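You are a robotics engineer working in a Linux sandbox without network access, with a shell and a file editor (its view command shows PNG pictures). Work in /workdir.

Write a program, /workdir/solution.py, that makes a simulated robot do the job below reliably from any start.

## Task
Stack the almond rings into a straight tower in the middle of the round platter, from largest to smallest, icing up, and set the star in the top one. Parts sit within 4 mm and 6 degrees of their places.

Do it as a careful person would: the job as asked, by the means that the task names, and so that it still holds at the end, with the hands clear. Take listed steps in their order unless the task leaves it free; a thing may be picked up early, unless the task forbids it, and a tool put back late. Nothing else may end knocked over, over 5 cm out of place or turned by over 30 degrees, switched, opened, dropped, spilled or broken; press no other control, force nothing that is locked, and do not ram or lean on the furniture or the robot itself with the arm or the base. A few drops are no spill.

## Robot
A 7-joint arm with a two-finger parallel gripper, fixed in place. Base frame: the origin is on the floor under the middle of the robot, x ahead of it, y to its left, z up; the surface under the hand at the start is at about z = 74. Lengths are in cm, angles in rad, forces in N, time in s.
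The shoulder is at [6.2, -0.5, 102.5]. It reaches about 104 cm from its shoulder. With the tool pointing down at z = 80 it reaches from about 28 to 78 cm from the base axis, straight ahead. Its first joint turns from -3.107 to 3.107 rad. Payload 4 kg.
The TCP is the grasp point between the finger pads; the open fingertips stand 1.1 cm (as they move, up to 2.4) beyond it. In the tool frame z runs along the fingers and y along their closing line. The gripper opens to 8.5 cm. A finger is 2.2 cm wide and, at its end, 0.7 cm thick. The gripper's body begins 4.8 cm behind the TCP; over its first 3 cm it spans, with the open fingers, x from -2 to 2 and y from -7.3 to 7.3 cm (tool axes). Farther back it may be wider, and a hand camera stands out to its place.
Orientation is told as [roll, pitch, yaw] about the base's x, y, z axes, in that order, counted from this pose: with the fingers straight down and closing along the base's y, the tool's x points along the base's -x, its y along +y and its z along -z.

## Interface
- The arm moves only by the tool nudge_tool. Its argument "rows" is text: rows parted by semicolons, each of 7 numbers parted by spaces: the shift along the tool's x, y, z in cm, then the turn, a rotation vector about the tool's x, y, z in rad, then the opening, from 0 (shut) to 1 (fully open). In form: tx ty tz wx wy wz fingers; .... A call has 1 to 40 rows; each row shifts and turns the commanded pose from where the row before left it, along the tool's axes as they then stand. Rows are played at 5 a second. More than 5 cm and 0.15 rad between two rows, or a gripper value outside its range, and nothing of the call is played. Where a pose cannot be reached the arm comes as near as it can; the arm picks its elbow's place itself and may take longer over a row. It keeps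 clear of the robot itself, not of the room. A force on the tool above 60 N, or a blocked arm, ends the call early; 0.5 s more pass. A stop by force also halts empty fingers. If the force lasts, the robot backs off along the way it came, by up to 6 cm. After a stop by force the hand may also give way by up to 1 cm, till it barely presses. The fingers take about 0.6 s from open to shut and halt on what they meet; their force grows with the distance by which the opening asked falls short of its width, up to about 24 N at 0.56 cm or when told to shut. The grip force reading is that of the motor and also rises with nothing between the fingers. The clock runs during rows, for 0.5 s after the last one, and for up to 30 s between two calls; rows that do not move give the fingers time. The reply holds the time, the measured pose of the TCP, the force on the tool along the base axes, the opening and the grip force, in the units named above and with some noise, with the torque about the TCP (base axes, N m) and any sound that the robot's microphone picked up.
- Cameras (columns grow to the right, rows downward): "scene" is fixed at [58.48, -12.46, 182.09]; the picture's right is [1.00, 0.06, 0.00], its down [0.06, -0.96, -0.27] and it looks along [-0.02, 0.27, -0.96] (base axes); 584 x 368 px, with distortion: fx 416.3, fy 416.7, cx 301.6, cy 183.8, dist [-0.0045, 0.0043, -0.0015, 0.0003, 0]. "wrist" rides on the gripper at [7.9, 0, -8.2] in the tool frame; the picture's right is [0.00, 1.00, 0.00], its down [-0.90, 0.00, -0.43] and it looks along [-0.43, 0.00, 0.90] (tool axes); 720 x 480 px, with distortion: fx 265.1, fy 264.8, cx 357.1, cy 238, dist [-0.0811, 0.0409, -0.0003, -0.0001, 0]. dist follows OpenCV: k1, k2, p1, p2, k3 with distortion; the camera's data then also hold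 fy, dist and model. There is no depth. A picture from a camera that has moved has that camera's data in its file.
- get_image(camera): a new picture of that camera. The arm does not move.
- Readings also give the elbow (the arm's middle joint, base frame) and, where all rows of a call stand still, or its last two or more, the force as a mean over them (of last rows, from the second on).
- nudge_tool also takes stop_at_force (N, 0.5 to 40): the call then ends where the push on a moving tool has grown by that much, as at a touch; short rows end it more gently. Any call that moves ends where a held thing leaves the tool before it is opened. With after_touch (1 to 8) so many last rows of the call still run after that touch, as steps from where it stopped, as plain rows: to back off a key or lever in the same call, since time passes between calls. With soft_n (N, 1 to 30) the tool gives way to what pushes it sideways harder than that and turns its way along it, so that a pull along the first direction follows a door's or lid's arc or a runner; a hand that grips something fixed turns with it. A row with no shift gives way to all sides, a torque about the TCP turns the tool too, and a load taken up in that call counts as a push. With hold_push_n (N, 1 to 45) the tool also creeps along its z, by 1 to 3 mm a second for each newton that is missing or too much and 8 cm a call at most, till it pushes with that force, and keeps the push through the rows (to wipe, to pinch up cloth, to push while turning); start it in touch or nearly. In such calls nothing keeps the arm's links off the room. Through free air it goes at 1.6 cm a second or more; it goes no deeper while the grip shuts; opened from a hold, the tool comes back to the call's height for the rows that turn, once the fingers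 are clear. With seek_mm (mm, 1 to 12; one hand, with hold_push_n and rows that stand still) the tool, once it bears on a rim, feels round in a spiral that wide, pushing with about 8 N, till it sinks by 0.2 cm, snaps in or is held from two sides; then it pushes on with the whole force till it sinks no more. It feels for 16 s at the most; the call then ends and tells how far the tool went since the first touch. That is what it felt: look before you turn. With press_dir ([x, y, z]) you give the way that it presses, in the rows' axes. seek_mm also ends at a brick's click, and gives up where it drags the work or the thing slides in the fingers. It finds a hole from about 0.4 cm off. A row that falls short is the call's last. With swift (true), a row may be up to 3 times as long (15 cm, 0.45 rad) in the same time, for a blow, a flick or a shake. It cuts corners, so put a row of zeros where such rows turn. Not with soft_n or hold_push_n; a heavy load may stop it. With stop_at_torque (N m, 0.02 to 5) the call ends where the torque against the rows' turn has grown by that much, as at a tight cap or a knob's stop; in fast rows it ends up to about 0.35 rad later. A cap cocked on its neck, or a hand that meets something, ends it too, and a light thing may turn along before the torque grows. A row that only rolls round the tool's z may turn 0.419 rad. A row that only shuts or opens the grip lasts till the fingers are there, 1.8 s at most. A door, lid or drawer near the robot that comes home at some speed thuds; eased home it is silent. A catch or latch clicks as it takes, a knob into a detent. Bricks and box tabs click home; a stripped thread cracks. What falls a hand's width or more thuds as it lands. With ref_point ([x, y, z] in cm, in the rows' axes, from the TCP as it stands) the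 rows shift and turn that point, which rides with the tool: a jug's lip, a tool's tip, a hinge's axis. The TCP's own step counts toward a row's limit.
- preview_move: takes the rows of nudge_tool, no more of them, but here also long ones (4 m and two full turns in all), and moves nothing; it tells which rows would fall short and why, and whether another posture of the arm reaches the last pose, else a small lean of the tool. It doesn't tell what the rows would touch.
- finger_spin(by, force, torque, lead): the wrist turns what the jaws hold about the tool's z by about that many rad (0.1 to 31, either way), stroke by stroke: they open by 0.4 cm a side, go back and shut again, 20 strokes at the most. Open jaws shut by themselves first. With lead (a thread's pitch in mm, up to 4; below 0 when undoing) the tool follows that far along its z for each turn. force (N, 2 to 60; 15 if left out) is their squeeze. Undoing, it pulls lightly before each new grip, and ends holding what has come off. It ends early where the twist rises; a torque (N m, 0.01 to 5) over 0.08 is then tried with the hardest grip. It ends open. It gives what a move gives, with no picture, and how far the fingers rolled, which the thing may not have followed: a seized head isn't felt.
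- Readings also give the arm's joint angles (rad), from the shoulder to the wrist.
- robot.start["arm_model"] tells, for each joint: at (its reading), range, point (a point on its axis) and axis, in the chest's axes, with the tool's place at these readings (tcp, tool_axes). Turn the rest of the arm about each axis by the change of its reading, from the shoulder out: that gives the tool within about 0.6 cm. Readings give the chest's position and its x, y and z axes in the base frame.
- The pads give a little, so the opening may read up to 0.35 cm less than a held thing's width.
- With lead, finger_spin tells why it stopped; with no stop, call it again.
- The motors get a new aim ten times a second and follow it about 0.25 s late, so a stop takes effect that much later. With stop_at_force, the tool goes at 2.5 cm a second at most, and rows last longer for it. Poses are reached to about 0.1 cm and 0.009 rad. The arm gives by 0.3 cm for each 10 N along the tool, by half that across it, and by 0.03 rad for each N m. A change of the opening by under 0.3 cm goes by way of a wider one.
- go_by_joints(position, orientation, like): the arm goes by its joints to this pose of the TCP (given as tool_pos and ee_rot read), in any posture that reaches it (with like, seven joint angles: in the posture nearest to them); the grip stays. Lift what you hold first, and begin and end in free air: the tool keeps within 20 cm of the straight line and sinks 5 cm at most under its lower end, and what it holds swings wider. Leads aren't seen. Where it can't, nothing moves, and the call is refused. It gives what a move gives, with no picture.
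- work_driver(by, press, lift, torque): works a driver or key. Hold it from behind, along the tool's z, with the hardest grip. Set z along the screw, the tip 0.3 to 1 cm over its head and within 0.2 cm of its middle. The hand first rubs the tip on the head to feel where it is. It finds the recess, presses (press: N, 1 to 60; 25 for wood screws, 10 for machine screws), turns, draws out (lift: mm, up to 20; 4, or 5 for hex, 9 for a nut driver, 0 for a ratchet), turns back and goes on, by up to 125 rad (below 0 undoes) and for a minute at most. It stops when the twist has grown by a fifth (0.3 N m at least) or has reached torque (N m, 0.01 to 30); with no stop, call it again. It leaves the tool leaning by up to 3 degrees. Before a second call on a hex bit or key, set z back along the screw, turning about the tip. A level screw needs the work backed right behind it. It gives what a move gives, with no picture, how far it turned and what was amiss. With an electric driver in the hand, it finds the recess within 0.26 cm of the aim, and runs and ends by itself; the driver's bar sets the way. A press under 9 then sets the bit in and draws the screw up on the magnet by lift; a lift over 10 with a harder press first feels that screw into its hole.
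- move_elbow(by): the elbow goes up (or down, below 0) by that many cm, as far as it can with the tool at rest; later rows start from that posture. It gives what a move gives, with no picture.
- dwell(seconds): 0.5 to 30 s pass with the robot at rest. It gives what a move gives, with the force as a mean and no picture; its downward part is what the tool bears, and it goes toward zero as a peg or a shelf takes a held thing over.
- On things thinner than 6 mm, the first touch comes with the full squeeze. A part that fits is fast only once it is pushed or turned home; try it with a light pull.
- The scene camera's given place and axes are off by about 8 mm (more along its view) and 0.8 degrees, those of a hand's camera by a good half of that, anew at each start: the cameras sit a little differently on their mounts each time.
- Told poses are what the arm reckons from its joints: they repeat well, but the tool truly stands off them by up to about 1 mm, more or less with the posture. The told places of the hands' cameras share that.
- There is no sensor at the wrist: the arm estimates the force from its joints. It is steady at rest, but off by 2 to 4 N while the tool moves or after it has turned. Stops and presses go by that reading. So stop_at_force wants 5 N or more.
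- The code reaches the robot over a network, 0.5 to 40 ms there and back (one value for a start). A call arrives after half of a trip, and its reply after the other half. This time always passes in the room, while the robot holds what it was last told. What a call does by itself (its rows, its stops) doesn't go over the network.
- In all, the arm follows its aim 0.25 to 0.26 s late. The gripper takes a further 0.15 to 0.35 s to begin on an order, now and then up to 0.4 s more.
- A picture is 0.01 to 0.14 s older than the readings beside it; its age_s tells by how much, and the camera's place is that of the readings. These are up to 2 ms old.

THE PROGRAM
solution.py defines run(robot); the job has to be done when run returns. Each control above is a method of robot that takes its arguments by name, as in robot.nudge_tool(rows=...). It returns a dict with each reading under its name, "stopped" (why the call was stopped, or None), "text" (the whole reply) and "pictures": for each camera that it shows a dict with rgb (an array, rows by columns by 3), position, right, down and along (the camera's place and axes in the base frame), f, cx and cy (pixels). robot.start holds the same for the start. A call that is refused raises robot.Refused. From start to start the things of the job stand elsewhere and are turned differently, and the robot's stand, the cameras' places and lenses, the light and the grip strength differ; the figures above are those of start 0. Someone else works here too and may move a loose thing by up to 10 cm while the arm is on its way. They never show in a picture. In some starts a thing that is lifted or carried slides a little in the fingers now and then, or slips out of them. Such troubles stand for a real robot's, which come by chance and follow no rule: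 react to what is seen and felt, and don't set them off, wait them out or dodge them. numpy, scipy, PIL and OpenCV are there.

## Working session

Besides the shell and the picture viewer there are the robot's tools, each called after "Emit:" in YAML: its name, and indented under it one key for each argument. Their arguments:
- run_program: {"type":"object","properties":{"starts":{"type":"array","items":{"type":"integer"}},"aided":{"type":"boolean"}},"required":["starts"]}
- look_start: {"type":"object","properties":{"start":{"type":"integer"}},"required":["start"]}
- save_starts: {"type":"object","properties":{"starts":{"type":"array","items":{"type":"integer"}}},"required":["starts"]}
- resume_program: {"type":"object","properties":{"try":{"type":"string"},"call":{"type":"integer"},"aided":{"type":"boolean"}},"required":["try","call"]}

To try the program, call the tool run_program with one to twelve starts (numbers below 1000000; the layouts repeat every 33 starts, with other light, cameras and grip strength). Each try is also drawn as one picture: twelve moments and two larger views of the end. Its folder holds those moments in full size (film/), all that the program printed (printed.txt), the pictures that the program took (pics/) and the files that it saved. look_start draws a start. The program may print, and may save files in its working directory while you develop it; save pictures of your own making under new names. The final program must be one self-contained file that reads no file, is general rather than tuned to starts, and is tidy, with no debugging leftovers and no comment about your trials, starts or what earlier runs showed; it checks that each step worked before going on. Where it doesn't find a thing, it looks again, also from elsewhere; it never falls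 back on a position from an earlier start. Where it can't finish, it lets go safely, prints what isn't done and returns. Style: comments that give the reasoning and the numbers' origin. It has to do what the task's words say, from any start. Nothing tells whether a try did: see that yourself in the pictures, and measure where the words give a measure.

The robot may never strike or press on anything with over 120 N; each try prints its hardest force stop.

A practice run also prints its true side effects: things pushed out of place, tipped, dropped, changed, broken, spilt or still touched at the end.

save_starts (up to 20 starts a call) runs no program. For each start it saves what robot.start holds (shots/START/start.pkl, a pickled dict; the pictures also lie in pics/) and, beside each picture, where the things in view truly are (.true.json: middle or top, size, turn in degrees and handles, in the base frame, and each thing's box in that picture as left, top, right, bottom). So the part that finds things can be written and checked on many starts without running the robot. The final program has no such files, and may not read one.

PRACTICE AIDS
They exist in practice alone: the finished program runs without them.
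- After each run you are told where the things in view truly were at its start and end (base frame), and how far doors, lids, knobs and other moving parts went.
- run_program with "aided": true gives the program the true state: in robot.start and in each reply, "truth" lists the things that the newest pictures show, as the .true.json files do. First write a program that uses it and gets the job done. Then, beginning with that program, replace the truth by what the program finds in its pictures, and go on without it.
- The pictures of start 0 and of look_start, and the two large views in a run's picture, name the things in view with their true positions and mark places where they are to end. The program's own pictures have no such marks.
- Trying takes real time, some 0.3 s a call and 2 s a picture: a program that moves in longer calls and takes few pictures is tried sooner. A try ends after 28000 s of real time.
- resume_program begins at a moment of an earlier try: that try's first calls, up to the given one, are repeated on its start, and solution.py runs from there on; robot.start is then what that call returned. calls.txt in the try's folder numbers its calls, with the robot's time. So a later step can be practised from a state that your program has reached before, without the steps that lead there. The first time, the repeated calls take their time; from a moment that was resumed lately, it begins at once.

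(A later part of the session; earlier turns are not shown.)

Emit:
run_program:
  starts: [200,201,202,203,204,205,206,207,208,209,210,211]

```text
start 200: the program ran to its end; ended at 437 s after 246 calls; force stops 0; side effects: none; picture: runs/018_start200/film.png
truly, at the start (base frame, cm): cake platter middle [40.4, 35.6, 75.6], turned -46.0 degrees; almond ring middle [7.1, 52.9, 75.6], turned -46.0 degrees; almond ring middle [45.2, 12.6, 75.6], turned -9.0 degrees; almond ring middle [68.3, 12.3, 75.6], turned 28.0 degrees; almond ring middle [30.1, 52.1, 75.6], turned 65.0 degrees; almond ring middle [61.3, -6.9, 75.4], turned -127.0 degrees; almond ring middle [19.7, 64.4, 75.6], turned 139.0 degrees; almond ring middle [57.7, 26.5, 75.6], turned -74.0 degrees; almond ring middle [17.8, 40.4, 75.6], turned -147.0 degrees; almond ring middle [24.7, 28.9, 75.6], turned -110.0 degrees; almond ring middle [7.1, 52.9, 75.6], turned -73.0 degrees; almond ring middle [45.2, 12.6, 75.6], turned -36.0 degrees; almond ring middle [68.3, 12.3, 75.6], turned 1.0 degrees; almond ring middle [30.1, 52.1, 75.6], turned 38.0 degrees; star topper middle [29.5, 18.3, 77.6], turned 178.0 degrees; grey work board middle [37.1, 32.5, 74.5], turned -46.0 degrees
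truly, at the end (base frame, cm): cake platter middle [40.4, 35.6, 75.6], turned -46.0 degrees; almond ring middle [40.4, 35.6, 76.8], turned -89.0 degrees; almond ring middle [40.3, 35.6, 78.0], turned 13.0 degrees; almond ring middle [40.4, 35.7, 79.2], turned 64.0 degrees; almond ring middle [40.4, 35.7, 80.4], turned 39.0 degrees; almond ring middle [40.4, 35.7, 81.6], turned -106.0 degrees; almond ring middle [40.4, 35.7, 82.8], turned 101.0 degrees; almond ring middle [40.4, 35.6, 84.0], turned -55.0 degrees; almond ring middle [40.4, 35.6, 85.2], turned -179.0 degrees; almond ring middle [40.4, 35.7, 86.4], turned -101.0 degrees; almond ring middle [40.4, 35.6, 87.6], turned -114.0 degrees; almond ring middle [40.4, 35.6, 88.8], turned -1.0 degrees; almond ring middle [40.4, 35.6, 90.0], turned 27.0 degrees; almond ring middle [40.3, 35.7, 91.2], turned 25.0 degrees; star topper middle [40.2, 35.7, 93.2], turned 133.0 degrees; grey work board middle [37.1, 32.5, 74.5], turned -46.0 degrees
All rings and the star are in place.

start 201: the program ran to its end; ended at 413 s after 241 calls; force stops 0; side effects: none; picture: runs/018_start201/film.png
truly, at the start (base frame, cm): cake platter middle [57.6, 33.3, 75.6], turned -44.0 degrees; almond ring middle [23.7, 49.2, 75.6], turned -44.0 degrees; almond ring middle [63.4, 10.4, 75.6], turned -7.0 degrees; almond ring middle [86.5, 11.1, 75.6], turned 30.0 degrees; almond ring middle [46.7, 49.3, 75.6], turned 67.0 degrees; almond ring middle [76.7, -2.2, 75.6], turned -149.0 degrees; almond ring middle [35.8, 61.1, 75.6], turned 141.0 degrees; almond ring middle [74.5, 23.4, 75.6], turned 178.0 degrees; almond ring middle [34.9, 37.0, 75.6], turned -145.0 degrees; almond ring middle [43.8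, 22.8, 75.6], turned 23.0 degrees; almond ring middle [23.7, 49.2, 75.6], turned -71.0 degrees; almond ring middle [63.4, 10.4, 75.6], turned -34.0 degrees; almond ring middle [86.5, 11.1, 75.6], turned 3.0 degrees; almond ring middle [46.7, 49.3, 75.6], turned 40.0 degrees; star topper middle [51.2, 17.9, 77.6], turned -44.0 degrees; grey work board middle [54.5, 30.0, 74.5], turned -44.0 degrees
truly, at the end (base frame, cm): cake platter middle [57.6, 33.3, 75.6], turned -44.0 degrees; almond ring middle [57.5, 33.3, 76.8], turned -73.0 degrees; almond ring middle [57.5, 33.2, 78.0], turned 21.0 degrees; almond ring middle [57.6, 33.3, 79.2], turned 57.0 degrees; almond ring middle [57.5, 33.2, 80.4], turned 43.0 degrees; almond ring middle [57.6, 33.2, 81.6], turned -136.0 degrees; almond ring middle [57.5, 33.1, 82.8], turned 102.0 degrees; almond ring middle [57.6, 33.2, 84.0], turned 151.0 degrees; almond ring middle [57.6, 33.3, 85.2], turned -163.0 degrees; almond ring middle [57.6, 33.2, 86.4], turned 27.0 degrees; almond ring middle [57.6, 33.2, 87.6], turned -111.0 degrees; almond ring middle [57.6, 33.2, 88.8], turned -17.0 degrees; almond ring middle [57.6, 33.2, 90.0], turned 30.0 degrees; almond ring middle [57.6, 33.3, 91.2], turned 26.0 degrees; star topper middle [57.5, 33.3, 93.2], turned -44.0 degrees; grey work board middle [54.5, 30.0, 74.5], turned -44.0 degrees
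All rings and the star are in place.

start 202: the program ran to its end; ended at 410 s after 239 calls; force stops 0; side effects: none; picture: runs/018_start202/film.png
truly, at the start (base frame, cm): cake platter middle [49.7, -22.0, 75.6], turned -91.0 degrees; almond ring middle [38.2, 13.7, 75.6], turned -91.0 degrees; almond ring middle [36.9, -41.8, 75.6], turned -54.0 degrees; almond ring middle [53.1, -58.3, 75.6], turned -17.0 degrees; almond ring middle [54.0, -3.1, 75.6], turned 20.0 degrees; almond ring middle [36.1, -58.3, 75.6], turned 57.0 degrees; almond ring middle [55.2, 12.9, 75.6], turned 94.0 degrees; almond ring middle [53.9, -41.1, 75.6], turned 131.0 degrees; almond ring middle [37.0, -2.8, 75.6], turned 168.0 degrees; almond ring middle [33.8, -15.8, 75.6], turned -155.0 degrees; almond ring middle [38.2, 13.7, 75.6], turned -118.0 degrees; almond ring middle [36.9, -41.8, 75.6], turned -81.0 degrees; almond ring middle [53.1, -58.3, 75.6], turned -44.0 degrees; almond ring middle [54.0, -3.1, 75.6], turned -7.0 degrees; star topper middle [31.1, -26.0, 77.6], turned 27.0 degrees; grey work board middle [45.2, -22.0, 74.5], turned -91.0 degrees
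truly, at the end (base frame, cm): cake platter middle [49.7, -22.0, 75.6], turned -91.0 degrees; almond ring middle [49.6, -22.1, 76.8], turned -140.0 degrees; almond ring middle [49.7, -22.0, 78.0], turned -35.0 degrees; almond ring middle [49.7, -22.0, 79.2], turned -64.0 degrees; almond ring middle [49.7, -22.1, 80.4], turned 7.0 degrees; almond ring middle [49.7, -22.0, 81.6], turned 102.0 degrees; almond ring middle [49.7, -22.1, 82.8], turned 46.0 degrees; almond ring middle [49.7, -22.1, 84.0], turned 146.0 degrees; almond ring middle [49.6, -22.0, 85.2], turned 146.0 degrees; almond ring middle [49.7, -22.0, 86.4], turned -159.0 degrees; almond ring middle [49.7, -22.1, 87.6], turned -169.0 degrees; almond ring middle [49.7, -22.1, 88.8], turned -55.0 degrees; almond ring middle [49.6, -22.1, 90.0], turned -26.0 degrees; almond ring middle [49.7, -22.0, 91.2], turned -35.0 degrees; star topper middle [49.7, -22.0, 93.2], turned -91.0 degrees; grey work board middle [45.2, -22.0, 74.5], turned -91.0 degrees
All rings and the star are in place.

start 203: the program ran to its end; ended at 400 s after 237 calls; force stops 0; side effects: none; picture: runs/018_start203/film.png
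truly, at the start (base frame, cm): cake platter middle [46.7, 30.8, 75.6], turned -44.0 degrees; almond ring middle [12.7, 46.6, 75.6], turned -44.0 degrees; almond ring middle [52.5, 8.0, 75.6], turned -7.0 degrees; almond ring middle [75.6, 8.7, 75.6], turned 30.0 degrees; almond ring middle [35.7, 46.8, 75.6], turned 67.0 degrees; almond ring middle [65.1, -5.7, 75.6], turned 56.0 degrees; almond ring middle [24.8, 58.6, 75.6], turned 141.0 degrees; almond ring middle [63.5, 21.0, 75.6], turned 178.0 degrees; almond ring middle [23.9, 34.5, 75.6], turned -145.0 degrees; almond ring middle [33.0, 21.2, 75.6], turned -35.0 degrees; almond ring middle [12.7, 46.6, 75.6], turned -71.0 degrees; almond ring middle [52.5, 8.0, 75.6], turned -34.0 degrees; almond ring middle [75.6, 8.7, 75.6], turned 3.0 degrees; almond ring middle [35.7, 46.8, 75.6], turned 40.0 degrees; star topper middle [36.6, 13.0, 77.6], turned 155.0 degrees; grey work board middle [43.6, 27.5, 74.5], turned -44.0 degrees
truly, at the end (base frame, cm): cake platter middle [46.7, 30.8, 75.6], turned -44.0 degrees; almond ring middle [46.7, 30.7, 76.8], turned -85.0 degrees; almond ring middle [46.6, 30.9, 78.0], turned 21.0 degrees; almond ring middle [46.7, 30.9, 79.2], turned 56.0 degrees; almond ring middle [46.6, 30.8, 80.4], turned 41.0 degrees; almond ring middle [46.7, 30.8, 81.6], turned 107.0 degrees; almond ring middle [46.7, 30.8, 82.8], turned 106.0 degrees; almond ring middle [46.7, 30.8, 84.0], turned -164.0 degrees; almond ring middle [46.6, 30.8, 85.2], turned -179.0 degrees; almond ring middle [46.7, 30.8, 86.4], turned -14.0 degrees; almond ring middle [46.7, 30.8, 87.6], turned -111.0 degrees; almond ring middle [46.7, 30.8, 88.8], turned -2.0 degrees; almond ring middle [46.6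, 30.8, 90.0], turned 31.0 degrees; almond ring middle [46.7, 30.8, 91.2], turned 14.0 degrees; star topper middle [46.6, 30.8, 93.2], turned 136.0 degrees; grey work board middle [43.6, 27.5, 74.5], turned -44.0 degrees
All rings and the star are in place.

start 204: the program ran to its end; ended at 435 s after 239 calls; force stops 0; side effects: none; picture: runs/018_start204/film.png
truly, at the start (base frame, cm): cake platter middle [52.4, 38.2, 75.6], turned -46.0 degrees; almond ring middle [19.2, 55.6, 75.6], turned -46.0 degrees; almond ring middle [57.1, 15.1, 75.6], turned -9.0 degrees; almond ring middle [80.3, 14.8, 75.6], turned 28.0 degrees; almond ring middle [42.2, 54.7, 75.6], turned 65.0 degrees; almond ring middle [68.2, 2.8, 75.6], turned 102.0 degrees; almond ring middle [31.9, 67.0, 75.6], turned 139.0 degrees; almond ring middle [68.8, 27.6, 75.6], turned 176.0 degrees; almond ring middle [29.9, 43.0, 75.6], turned -147.0 degrees; almond ring middle [39.7, 30.4, 75.6], turned -43.0 degrees; almond ring middle [19.2, 55.6, 75.6], turned -73.0 degrees; almond ring middle [57.1, 15.1, 75.6], turned -36.0 degrees; almond ring middle [80.3, 14.8, 75.6], turned 1.0 degrees; almond ring middle [42.2, 54.7, 75.6], turned 38.0 degrees; star topper middle [42.2, 20.8, 77.6], turned -143.0 degrees; grey work board middle [49.1, 35.1, 74.5], turned -46.0 degrees
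truly, at the end (base frame, cm): cake platter middle [52.4, 38.2, 75.6], turned -46.0 degrees; almond ring middle [52.4, 38.3, 76.8], turned -68.0 degrees; almond ring middle [52.4, 38.3, 78.0], turned 11.0 degrees; almond ring middle [52.5, 38.2, 79.2], turned -7.0 degrees; almond ring middle [52.4, 38.2, 80.4], turned 44.0 degrees; almond ring middle [52.4, 38.3, 81.6], turned 142.0 degrees; almond ring middle [52.4, 38.2, 82.8], turned 146.0 degrees; almond ring middle [52.4, 38.3, 84.0], turned -169.0 degrees; almond ring middle [52.4, 38.3, 85.2], turned -179.0 degrees; almond ring middle [52.4, 38.2, 86.4], turned -50.0 degrees; almond ring middle [52.4, 38.2, 87.6], turned -114.0 degrees; almond ring middle [52.4, 38.3, 88.8], turned -19.0 degrees; almond ring middle [52.4, 38.3, 90.0], turned 27.0 degrees; almond ring middle [52.4, 38.3, 91.2], turned 27.0 degrees; star topper middle [52.5, 38.4, 93.2], turned 134.0 degrees; grey work board middle [49.1, 35.1, 74.5], turned -46.0 degrees
All rings and the star are in place.

start 205: the program ran to its end; ended at 424 s after 239 calls; force stops 0; side effects: none; picture: runs/018_start205/film.png
truly, at the start (base frame, cm): cake platter middle [45.9, 38.9, 75.6], turned -45.0 degrees; almond ring middle [12.4, 55.5, 75.6], turned -45.0 degrees; almond ring middle [51.3, 15.9, 75.6], turned -8.0 degrees; almond ring middle [74.4, 16.2, 75.6], turned 29.0 degrees; almond ring middle [35.3, 55.2, 75.6], turned 66.0 degrees; almond ring middle [62.6, 3.9, 75.6], turned 103.0 degrees; almond ring middle [24.7, 67.2, 75.6], turned 140.0 degrees; almond ring middle [62.6, 28.7, 75.6], turned 177.0 degrees; almond ring middle [20.8, 43.8, 75.6], turned 50.0 degrees; almond ring middle [30.4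, 31.8, 75.6], turned -109.0 degrees; almond ring middle [12.4, 55.5, 75.6], turned -72.0 degrees; almond ring middle [51.3, 15.9, 75.6], turned -35.0 degrees; almond ring middle [74.4, 16.2, 75.6], turned 2.0 degrees; almond ring middle [35.3, 55.2, 75.6], turned 39.0 degrees; star topper middle [38.0, 26.0, 77.6], turned 146.0 degrees
truly, at the end (base frame, cm): cake platter middle [45.9, 38.9, 75.6], turned -45.0 degrees; almond ring middle [46.1, 39.0, 76.8], turned -83.0 degrees; almond ring middle [46.0, 39.0, 78.0], turned 12.0 degrees; almond ring middle [46.0, 39.0, 79.2], turned 51.0 degrees; almond ring middle [46.0, 39.0, 80.4], turned 46.0 degrees; almond ring middle [46.0, 39.0, 81.6], turned 145.0 degrees; almond ring middle [45.9, 38.9, 82.8], turned 117.0 degrees; almond ring middle [46.0, 39.0, 84.0], turned -168.0 degrees; almond ring middle [45.9, 39.0, 85.2], turned 19.0 degrees; almond ring middle [45.9, 39.0, 86.4], turned -119.0 degrees; almond ring middle [46.0, 39.0, 87.6], turned -113.0 degrees; almond ring middle [46.0, 39.0, 88.8], turned -3.0 degrees; almond ring middle [45.9, 38.9, 90.0], turned 29.0 degrees; almond ring middle [45.9, 39.0, 91.2], turned 27.0 degrees; star topper middle [45.9, 39.1, 93.2], turned 135.0 degrees; grey work board middle [42.8, 35.7, 74.5], turned -45.0 degrees
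All rings and the star are in place.

start 206: the program ran to its end; ended at 432 s after 239 calls; force stops 0; side effects: none; picture: runs/018_start206/film.png
truly, at the start (base frame, cm): cake platter middle [54.9, -7.2, 75.6], turned -90.0 degrees; almond ring middle [42.8, 28.3, 75.6], turned -90.0 degrees; almond ring middle [42.5, -27.2, 75.6], turned -53.0 degrees; almond ring middle [59.0, -43.3, 75.6], turned -16.0 degrees; almond ring middle [58.8, 11.9, 75.6], turned 21.0 degrees; almond ring middle [42.0, -43.7, 75.6], turned 58.0 degrees; almond ring middle [63.8, 26.5, 75.6], turned 90.0 degrees; almond ring middle [59.5, -26.1, 75.6], turned 132.0 degrees; almond ring middle [41.8, 11.8, 75.6], turned 169.0 degrees; almond ring middle [38.9, -1.2, 75.6], turned -154.0 degrees; almond ring middle [42.8, 28.3, 75.6], turned -117.0 degrees; almond ring middle [42.5, -27.2, 75.6], turned -80.0 degrees; almond ring middle [59.0, -43.3, 75.6], turned -43.0 degrees; almond ring middle [58.8, 11.9, 75.6], turned -6.0 degrees; star topper middle [32.4, -14.1, 76.6], turned -1.0 degrees; grey work board middle [50.4, -7.2, 74.5], turned -90.0 degrees
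truly, at the end (base frame, cm): cake platter middle [54.9, -7.2, 75.6], turned -90.0 degrees; almond ring middle [54.9, -7.2, 76.8], turned -127.0 degrees; almond ring middle [54.9, -7.1, 78.0], turned -31.0 degrees; almond ring middle [54.9, -7.1, 79.2], turned 12.0 degrees; almond ring middle [55.0, -7.2, 80.4], turned 4.0 degrees; almond ring middle [54.9, -7.1, 81.6], turned 104.0 degrees; almond ring middle [54.9, -7.1, 82.8], turned 59.0 degrees; almond ring middle [55.0, -7.2, 84.0], turned 146.0 degrees; almond ring middle [54.9, -7.1, 85.2], turned 132.0 degrees; almond ring middle [54.9, -7.2, 86.4], turned -175.0 degrees; almond ring middle [55.0, -7.1, 87.6], turned -157.0 degrees; almond ring middle [54.9, -7.2, 88.8], turned -55.0 degrees; almond ring middle [54.9, -7.2, 90.0], turned -11.0 degrees; almond ring middle [54.9, -7.2, 91.2], turned -32.0 degrees; star topper middle [54.9, -7.2, 93.2], turned -90.0 degrees; grey work board middle [50.4, -7.2, 74.5], turned -90.0 degrees
All rings and the star are in place.

start 207: the program ran to its end; ended at 435 s after 248 calls; force stops 0; side effects: none; picture: runs/018_start207/film.png
truly, at the start (base frame, cm): cake platter middle [58.1, 25.6, 75.6], turned -44.0 degrees; almond ring middle [24.3, 41.8, 75.6], turned -44.0 degrees; almond ring middle [63.7, 2.7, 75.6], turned -7.0 degrees; almond ring middle [86.8, 3.2, 75.6], turned 30.0 degrees; almond ring middle [47.3, 41.8, 75.6], turned 67.0 degrees; almond ring middle [75.2, -9.1, 75.6], turned 104.0 degrees; almond ring middle [36.5, 53.6, 75.6], turned 141.0 degrees; almond ring middle [74.8, 15.6, 75.6], turned 178.0 degrees; almond ring middle [35.4, 29.6, 75.6], turned -145.0 degrees; almond ring middle [42.6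, 18.4, 75.6], turned -108.0 degrees; almond ring middle [24.3, 41.8, 75.6], turned -71.0 degrees; almond ring middle [63.7, 2.7, 75.6], turned -34.0 degrees; almond ring middle [86.8, 3.2, 75.6], turned 3.0 degrees; almond ring middle [47.3, 41.8, 75.6], turned 40.0 degrees; star topper middle [51.6, 10.3, 77.6], turned -44.0 degrees; grey work board middle [55.0, 22.4, 74.5], turned -44.0 degrees
truly, at the end (base frame, cm): cake platter middle [58.1, 25.6, 75.6], turned -44.0 degrees; almond ring middle [58.2, 25.6, 76.8], turned -90.0 degrees; almond ring middle [58.1, 25.6, 78.0], turned 25.0 degrees; almond ring middle [58.1, 25.6, 79.2], turned 52.0 degrees; almond ring middle [58.2, 25.6, 80.4], turned 50.0 degrees; almond ring middle [58.2, 25.6, 81.6], turned 145.0 degrees; almond ring middle [58.2, 25.6, 82.8], turned 102.0 degrees; almond ring middle [58.1, 25.6, 84.0], turned 180.0 degrees; almond ring middle [58.1, 25.6, 85.2], turned -162.0 degrees; almond ring middle [58.1, 25.6, 86.4], turned -116.0 degrees; almond ring middle [58.2, 25.6, 87.6], turned -108.0 degrees; almond ring middle [58.2, 25.7, 88.8], turned -18.0 degrees; almond ring middle [58.0, 25.6, 90.0], turned 30.0 degrees; almond ring middle [58.2, 25.5, 91.2], turned 26.0 degrees; star topper middle [58.1, 25.6, 93.2], turned -44.0 degrees; grey work board middle [55.0, 22.4, 74.5], turned -44.0 degrees
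All rings and the star are in place.

start 208: the program ran to its end; ended at 419 s after 241 calls; force stops 0; side effects: none; picture: runs/018_start208/film.png
truly, at the start (base frame, cm): cake platter middle [50.0, -15.0, 75.6], turned -90.0 degrees; almond ring middle [38.0, 20.5, 75.6], turned -90.0 degrees; almond ring middle [37.5, -35.0, 75.6], turned -53.0 degrees; almond ring middle [54.0, -51.2, 75.6], turned -16.0 degrees; almond ring middle [54.0, 4.0, 75.6], turned 21.0 degrees; almond ring middle [37.0, -51.5, 75.6], turned 58.0 degrees; almond ring middle [55.0, 20.0, 75.6], turned 95.0 degrees; almond ring middle [56.7, -35.2, 75.6], turned 17.0 degrees; almond ring middle [39.6, 5.9, 75.6], turned -176.0 degrees; almond ring middle [34.0, -9.0, 75.6], turned -154.0 degrees; almond ring middle [38.0, 20.5, 75.6], turned -117.0 degrees; almond ring middle [37.5, -35.0, 75.6], turned -80.0 degrees; almond ring middle [54.0, -51.2, 75.6], turned -43.0 degrees; almond ring middle [54.0, 4.0, 75.6], turned -6.0 degrees; star topper middle [29.9, 5.6, 77.6], turned 37.0 degrees; ring cake leaflet middle [74.0, -5.2, 87.3], turned -89.0 degrees
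truly, at the end (base frame, cm): cake platter middle [50.0, -15.0, 75.6], turned -90.0 degrees; almond ring middle [50.1, -15.1, 76.8], turned -143.0 degrees; almond ring middle [50.1, -15.0, 78.0], turned -30.0 degrees; almond ring middle [50.0, -15.0, 79.2], turned 14.0 degrees; almond ring middle [50.1, -15.1, 80.4], turned 5.0 degrees; almond ring middle [50.1, -15.0, 81.6], turned 103.0 degrees; almond ring middle [50.1, -15.0, 82.8], turned 45.0 degrees; almond ring middle [50.0, -15.0, 84.0], turned 21.0 degrees; almond ring middle [50.0, -15.0, 85.2], turned 126.0 degrees; almond ring middle [50.0, -15.1, 86.4], turned -159.0 degrees; almond ring middle [50.0, -15.0, 87.6], turned -172.0 degrees; almond ring middle [50.1, -15.1, 88.8], turned -58.0 degrees; almond ring middle [50.1, -14.9, 90.0], turned -10.0 degrees; almond ring middle [50.0, -15.0, 91.2], turned -36.0 degrees; star topper middle [50.1, -15.0, 93.2], turned 90.0 degrees; grey work board middle [45.5, -15.0, 74.5], turned -90.0 degrees
All rings and the star are in place.

start 209: the program ran to its end; ended at 416 s after 241 calls; force stops 0; side effects: none; picture: runs/018_start209/film.png
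truly, at the start (base frame, cm): cake platter middle [55.0, 36.5, 75.6], turned -45.0 degrees; almond ring middle [21.5, 53.4, 75.6], turned -45.0 degrees; almond ring middle [60.1, 13.5, 75.6], turned -8.0 degrees; almond ring middle [83.2, 13.6, 75.6], turned 29.0 degrees; almond ring middle [44.5, 52.9, 75.6], turned 66.0 degrees; almond ring middle [71.3, 1.4, 75.6], turned 103.0 degrees; almond ring middle [34.0, 65.0, 75.6], turned 140.0 degrees; almond ring middle [71.5, 26.2, 75.6], turned 177.0 degrees; almond ring middle [32.4, 41.0, 75.6], turned -146.0 degrees; almond ring middle [39.4, 29.6, 75.6], turned -109.0 degrees; almond ring middle [21.5, 53.4, 75.6], turned -72.0 degrees; almond ring middle [60.1, 13.5, 75.6], turned -35.0 degrees; almond ring middle [83.2, 13.6, 75.6], turned 2.0 degrees; almond ring middle [44.5, 52.9, 75.6], turned 39.0 degrees; star topper middle [48.9, 24.6, 77.6], turned -133.0 degrees; grey work board middle [51.8, 33.4, 74.5], turned -45.0 degrees
truly, at the end (base frame, cm): cake platter middle [55.0, 36.5, 75.6], turned -45.0 degrees; almond ring middle [55.1, 36.6, 76.8], turned -68.0 degrees; almond ring middle [55.0, 36.6, 78.0], turned -1.0 degrees; almond ring middle [55.0, 36.6, 79.2], turned 32.0 degrees; almond ring middle [55.0, 36.6, 80.4], turned 47.0 degrees; almond ring middle [55.0, 36.6, 81.6], turned 145.0 degrees; almond ring middle [55.1, 36.6, 82.8], turned 119.0 degrees; almond ring middle [55.0, 36.6, 84.0], turned 176.0 degrees; almond ring middle [55.0, 36.5, 85.2], turned -177.0 degrees; almond ring middle [55.0, 36.6, 86.4], turned -118.0 degrees; almond ring middle [55.0, 36.6, 87.6], turned -113.0 degrees; almond ring middle [55.0, 36.6, 88.8], turned -17.0 degrees; almond ring middle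 [54.9, 36.6, 90.0], turned 28.0 degrees; almond ring middle [54.8, 36.5, 91.2], turned 26.0 degrees; star topper middle [54.9, 36.5, 93.2], turned 135.0 degrees; grey work board middle [51.8, 33.4, 74.5], turned -45.0 degrees
All rings and the star are in place.

start 210: the program ran to its end; ended at 430 s after 237 calls; force stops 0; side effects: none; picture: runs/018_start210/film.png
truly, at the start (base frame, cm): cake platter middle [53.0, 37.8, 75.6], turned -46.0 degrees; almond ring middle [19.7, 54.9, 75.6], turned -46.0 degrees; almond ring middle [58.0, 14.7, 75.6], turned -9.0 degrees; almond ring middle [81.1, 14.6, 75.6], turned 28.0 degrees; almond ring middle [42.6, 54.2, 75.6], turned 65.0 degrees; almond ring middle [69.1, 2.6, 75.6], turned 102.0 degrees; almond ring middle [32.2, 66.4, 75.6], turned 139.0 degrees; almond ring middle [69.5, 27.3, 75.6], turned 176.0 degrees; almond ring middle [30.4, 42.4, 75.6], turned -147.0 degrees; almond ring middle [37.4, 31.0, 75.6], turned -110.0 degrees; almond ring middle [19.7, 54.9, 75.6], turned -73.0 degrees; almond ring middle [58.0, 14.7, 75.6], turned -36.0 degrees; almond ring middle [81.1, 14.6, 75.6], turned 1.0 degrees; almond ring middle [42.6, 54.2, 75.6], turned 38.0 degrees; star topper middle [40.1, 18.7, 76.6], turned 95.0 degrees; grey work board middle [49.8, 34.7, 74.5], turned -46.0 degrees
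truly, at the end (base frame, cm): cake platter middle [53.0, 37.8, 75.6], turned -46.0 degrees; almond ring middle [53.1, 37.8, 76.8], turned -68.0 degrees; almond ring middle [53.0, 37.7, 78.0], turned -1.0 degrees; almond ring middle [53.1, 37.8, 79.2], turned 34.0 degrees; almond ring middle [53.1, 37.8, 80.4], turned 45.0 degrees; almond ring middle [53.1, 37.8, 81.6], turned 144.0 degrees; almond ring middle [53.0, 37.8, 82.8], turned 147.0 degrees; almond ring middle [53.0, 37.8, 84.0], turned -167.0 degrees; almond ring middle [53.0, 37.8, 85.2], turned -178.0 degrees; almond ring middle [53.0, 37.8, 86.4], turned -116.0 degrees; almond ring middle [53.0, 37.8, 87.6], turned -113.0 degrees; almond ring middle [53.0, 37.7, 88.8], turned -17.0 degrees; almond ring middle [53.1, 37.8, 90.0], turned 28.0 degrees; almond ring middle [53.0, 37.8, 91.2], turned 28.0 degrees; star topper middle [53.0, 37.8, 93.2], turned 135.0 degrees; grey work board middle [49.8, 34.7, 74.5], turned -46.0 degrees
All rings and the star are in place.

start 211: the program ran to its end; ended at 413 s after 239 calls; force stops 0; side effects: none; picture: runs/018_start211/film.png
truly, at the start (base frame, cm): cake platter middle [55.4, 34.5, 75.6], turned -45.0 degrees; almond ring middle [21.8, 51.1, 75.6], turned -45.0 degrees; almond ring middle [60.7, 11.5, 75.6], turned -8.0 degrees; almond ring middle [83.9, 11.7, 75.6], turned 29.0 degrees; almond ring middle [44.8, 50.7, 75.6], turned 66.0 degrees; almond ring middle [77.0, -3.5, 75.6], turned -41.0 degrees; almond ring middle [34.2, 62.7, 75.6], turned 140.0 degrees; almond ring middle [72.0, 24.2, 75.6], turned 177.0 degrees; almond ring middle [32.7, 40.5, 75.6], turned 56.0 degrees; almond ring middle [39.9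, 27.4, 75.6], turned -109.0 degrees; almond ring middle [21.8, 51.1, 75.6], turned -72.0 degrees; almond ring middle [60.7, 11.5, 75.6], turned -35.0 degrees; almond ring middle [83.9, 11.7, 75.6], turned 2.0 degrees; almond ring middle [44.8, 50.7, 75.6], turned 39.0 degrees; star topper middle [42.1, 15.6, 76.6], turned -113.0 degrees; grey work board middle [52.2, 31.3, 74.5], turned -45.0 degrees
truly, at the end (base frame, cm): cake platter middle [55.4, 34.5, 75.6], turned -45.0 degrees; almond ring middle [55.5, 34.5, 76.8], turned -69.0 degrees; almond ring middle [55.5, 34.5, 78.0], turned -2.0 degrees; almond ring middle [55.5, 34.5, 79.2], turned 21.0 degrees; almond ring middle [55.5, 34.5, 80.4], turned 45.0 degrees; almond ring middle [55.4, 34.5, 81.6], turned -6.0 degrees; almond ring middle [55.5, 34.5, 82.8], turned 102.0 degrees; almond ring middle [55.5, 34.5, 84.0], turned 179.0 degrees; almond ring middle [55.4, 34.4, 85.2], turned 27.0 degrees; almond ring middle [55.5, 34.5, 86.4], turned -117.0 degrees; almond ring middle [55.5, 34.5, 87.6], turned -112.0 degrees; almond ring middle [55.4, 34.4, 88.8], turned -16.0 degrees; almond ring middle [55.4, 34.5, 90.0], turned 29.0 degrees; almond ring middle [55.5, 34.5, 91.2], turned 25.0 degrees; star topper middle [55.5, 34.5, 93.2], turned -45.0 degrees; grey work board middle [52.2, 31.3, 74.5], turned -45.0 degrees
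All rings and the star are in place.
```

View /workdir/runs/018_start207/film.png

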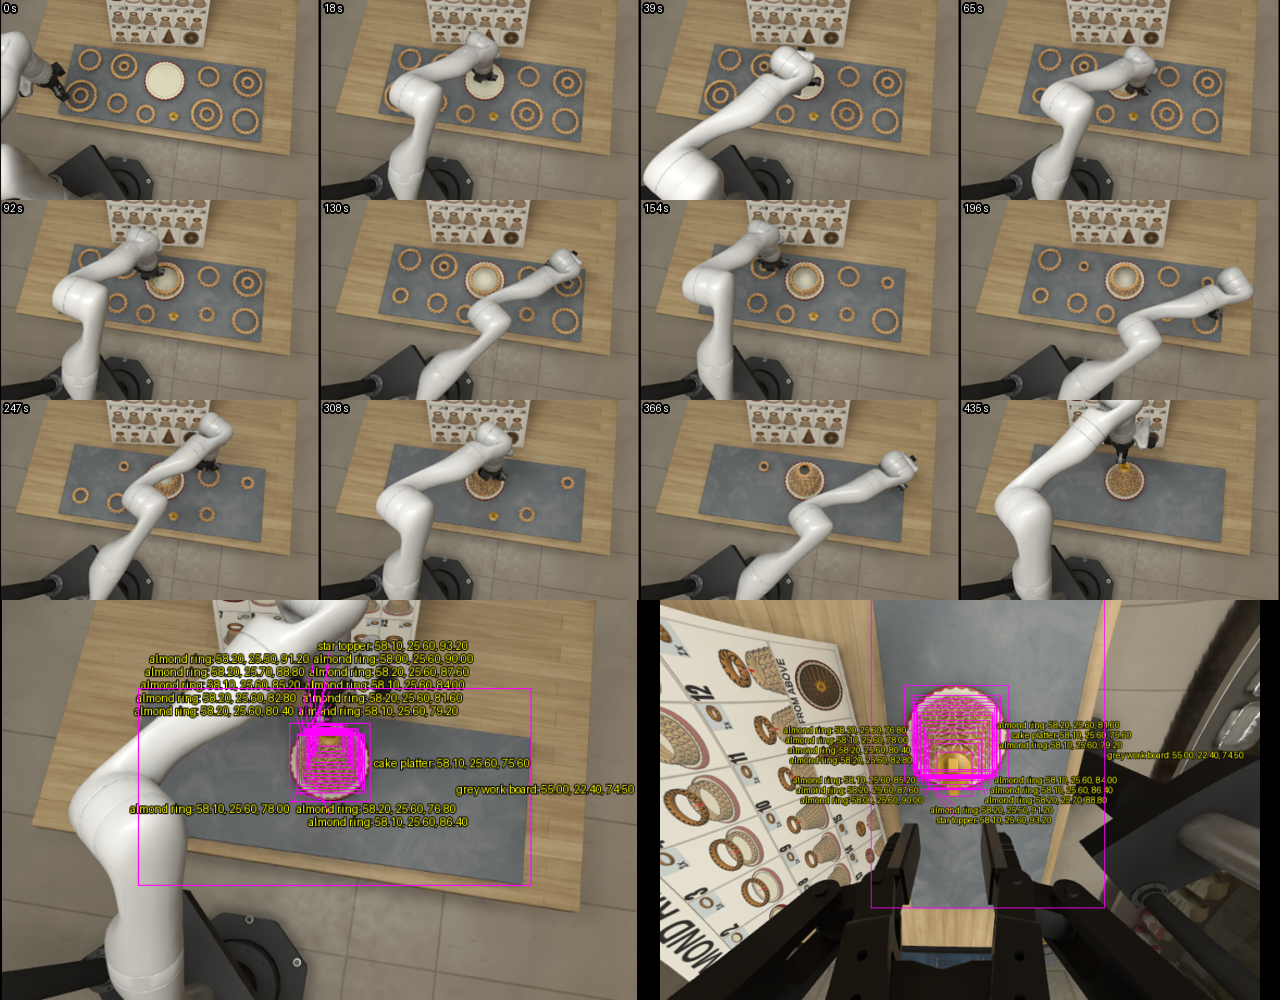

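```bash
cd /workdir && ls runs/018_start207 && sed -n 1,6p runs/018_start207/calls.txt | cut -c1-260 && sed -n 60,76p runs/018_start207/calls.txt | cut -c1-200
```

```text
calls.txt
film
film.png
pics
printed.txt
solution.py
1 6.4 s go_by_joints
2 6.4 s get_image
3 6.5 s get_image
4 10.1 s nudge_tool
5 10.1 s get_image
6 12.5 s nudge_tool
60 129.6 s nudge_tool
61 130.7 s nudge_tool
62 132.2 s nudge_tool
63 135.7 s nudge_tool
64 135.7 s get_image
65 137.8 s nudge_tool
66 137.8 s get_image
67 138.8 s nudge_tool
68 139.9 s nudge_tool
69 141.1 s nudge_tool
70 142.6 s nudge_tool
71 142.6 s get_image
72 146.6 s nudge_tool
73 146.6 s get_image
74 150.5 s nudge_tool
75 154.5 s nudge_tool
76 155.6 s nudge_tool
```

```bash
cd /workdir && for s in $(seq 200 211); do python3 - $s <<'E'
import sys
s=sys.argv[1]
p=''.join({'nudge_tool':'n','get_image':'I','go_by_joints':'G','move_elbow':'E'}.get(l.split()[3],'?') for l in open(f'runs/018_start{s}/calls.txt') if len(l.split())>3)
print(s,p.replace('nInnnnnInInnnnI','.'))
E
done; cat runs/018_start200/printed.txt; ls runs/018_start200/pics | head -5
```

```text
200 GIInInnnnnnInInInInI..nInInI..nInInInInnnnnnInInnnnI........nI.n
201 GIInInnnnnnInInInInI..nInInI.........nInnnnnInInInnnnI.nI.n
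202 GIInInnnnnnInInInInInI..nInInI............n
203 GIInInnnnnnInInInInI..nInInI............n
204 GIInInnnnnnInInInInI.nInInI............nI.n
205 GIInInnnnnnInInInInI..nInInI...........nI.n
206 GIInInnnnnnInInInInInI..nInInI............n
207 GIInInnnnnnInInInInI..nInInI.nInnnnnnnnI...........n
208 GIInInnnnnnInInInInInI..nInInI...........nI.n
209 GIInInnnnnnInInInInI..nInInI...........nInInnnnnInInInnnnIn
210 GIInInnnnnnInInInInI.nInInI.............n
211 GIInInnnnnnInInInInI..nInInI.........nInnnnnInInInnnnI..n
All rings and the star are in place.
000_scene.json
000_scene.png
000_wrist.json
000_wrist.png
003_wrist.json
```

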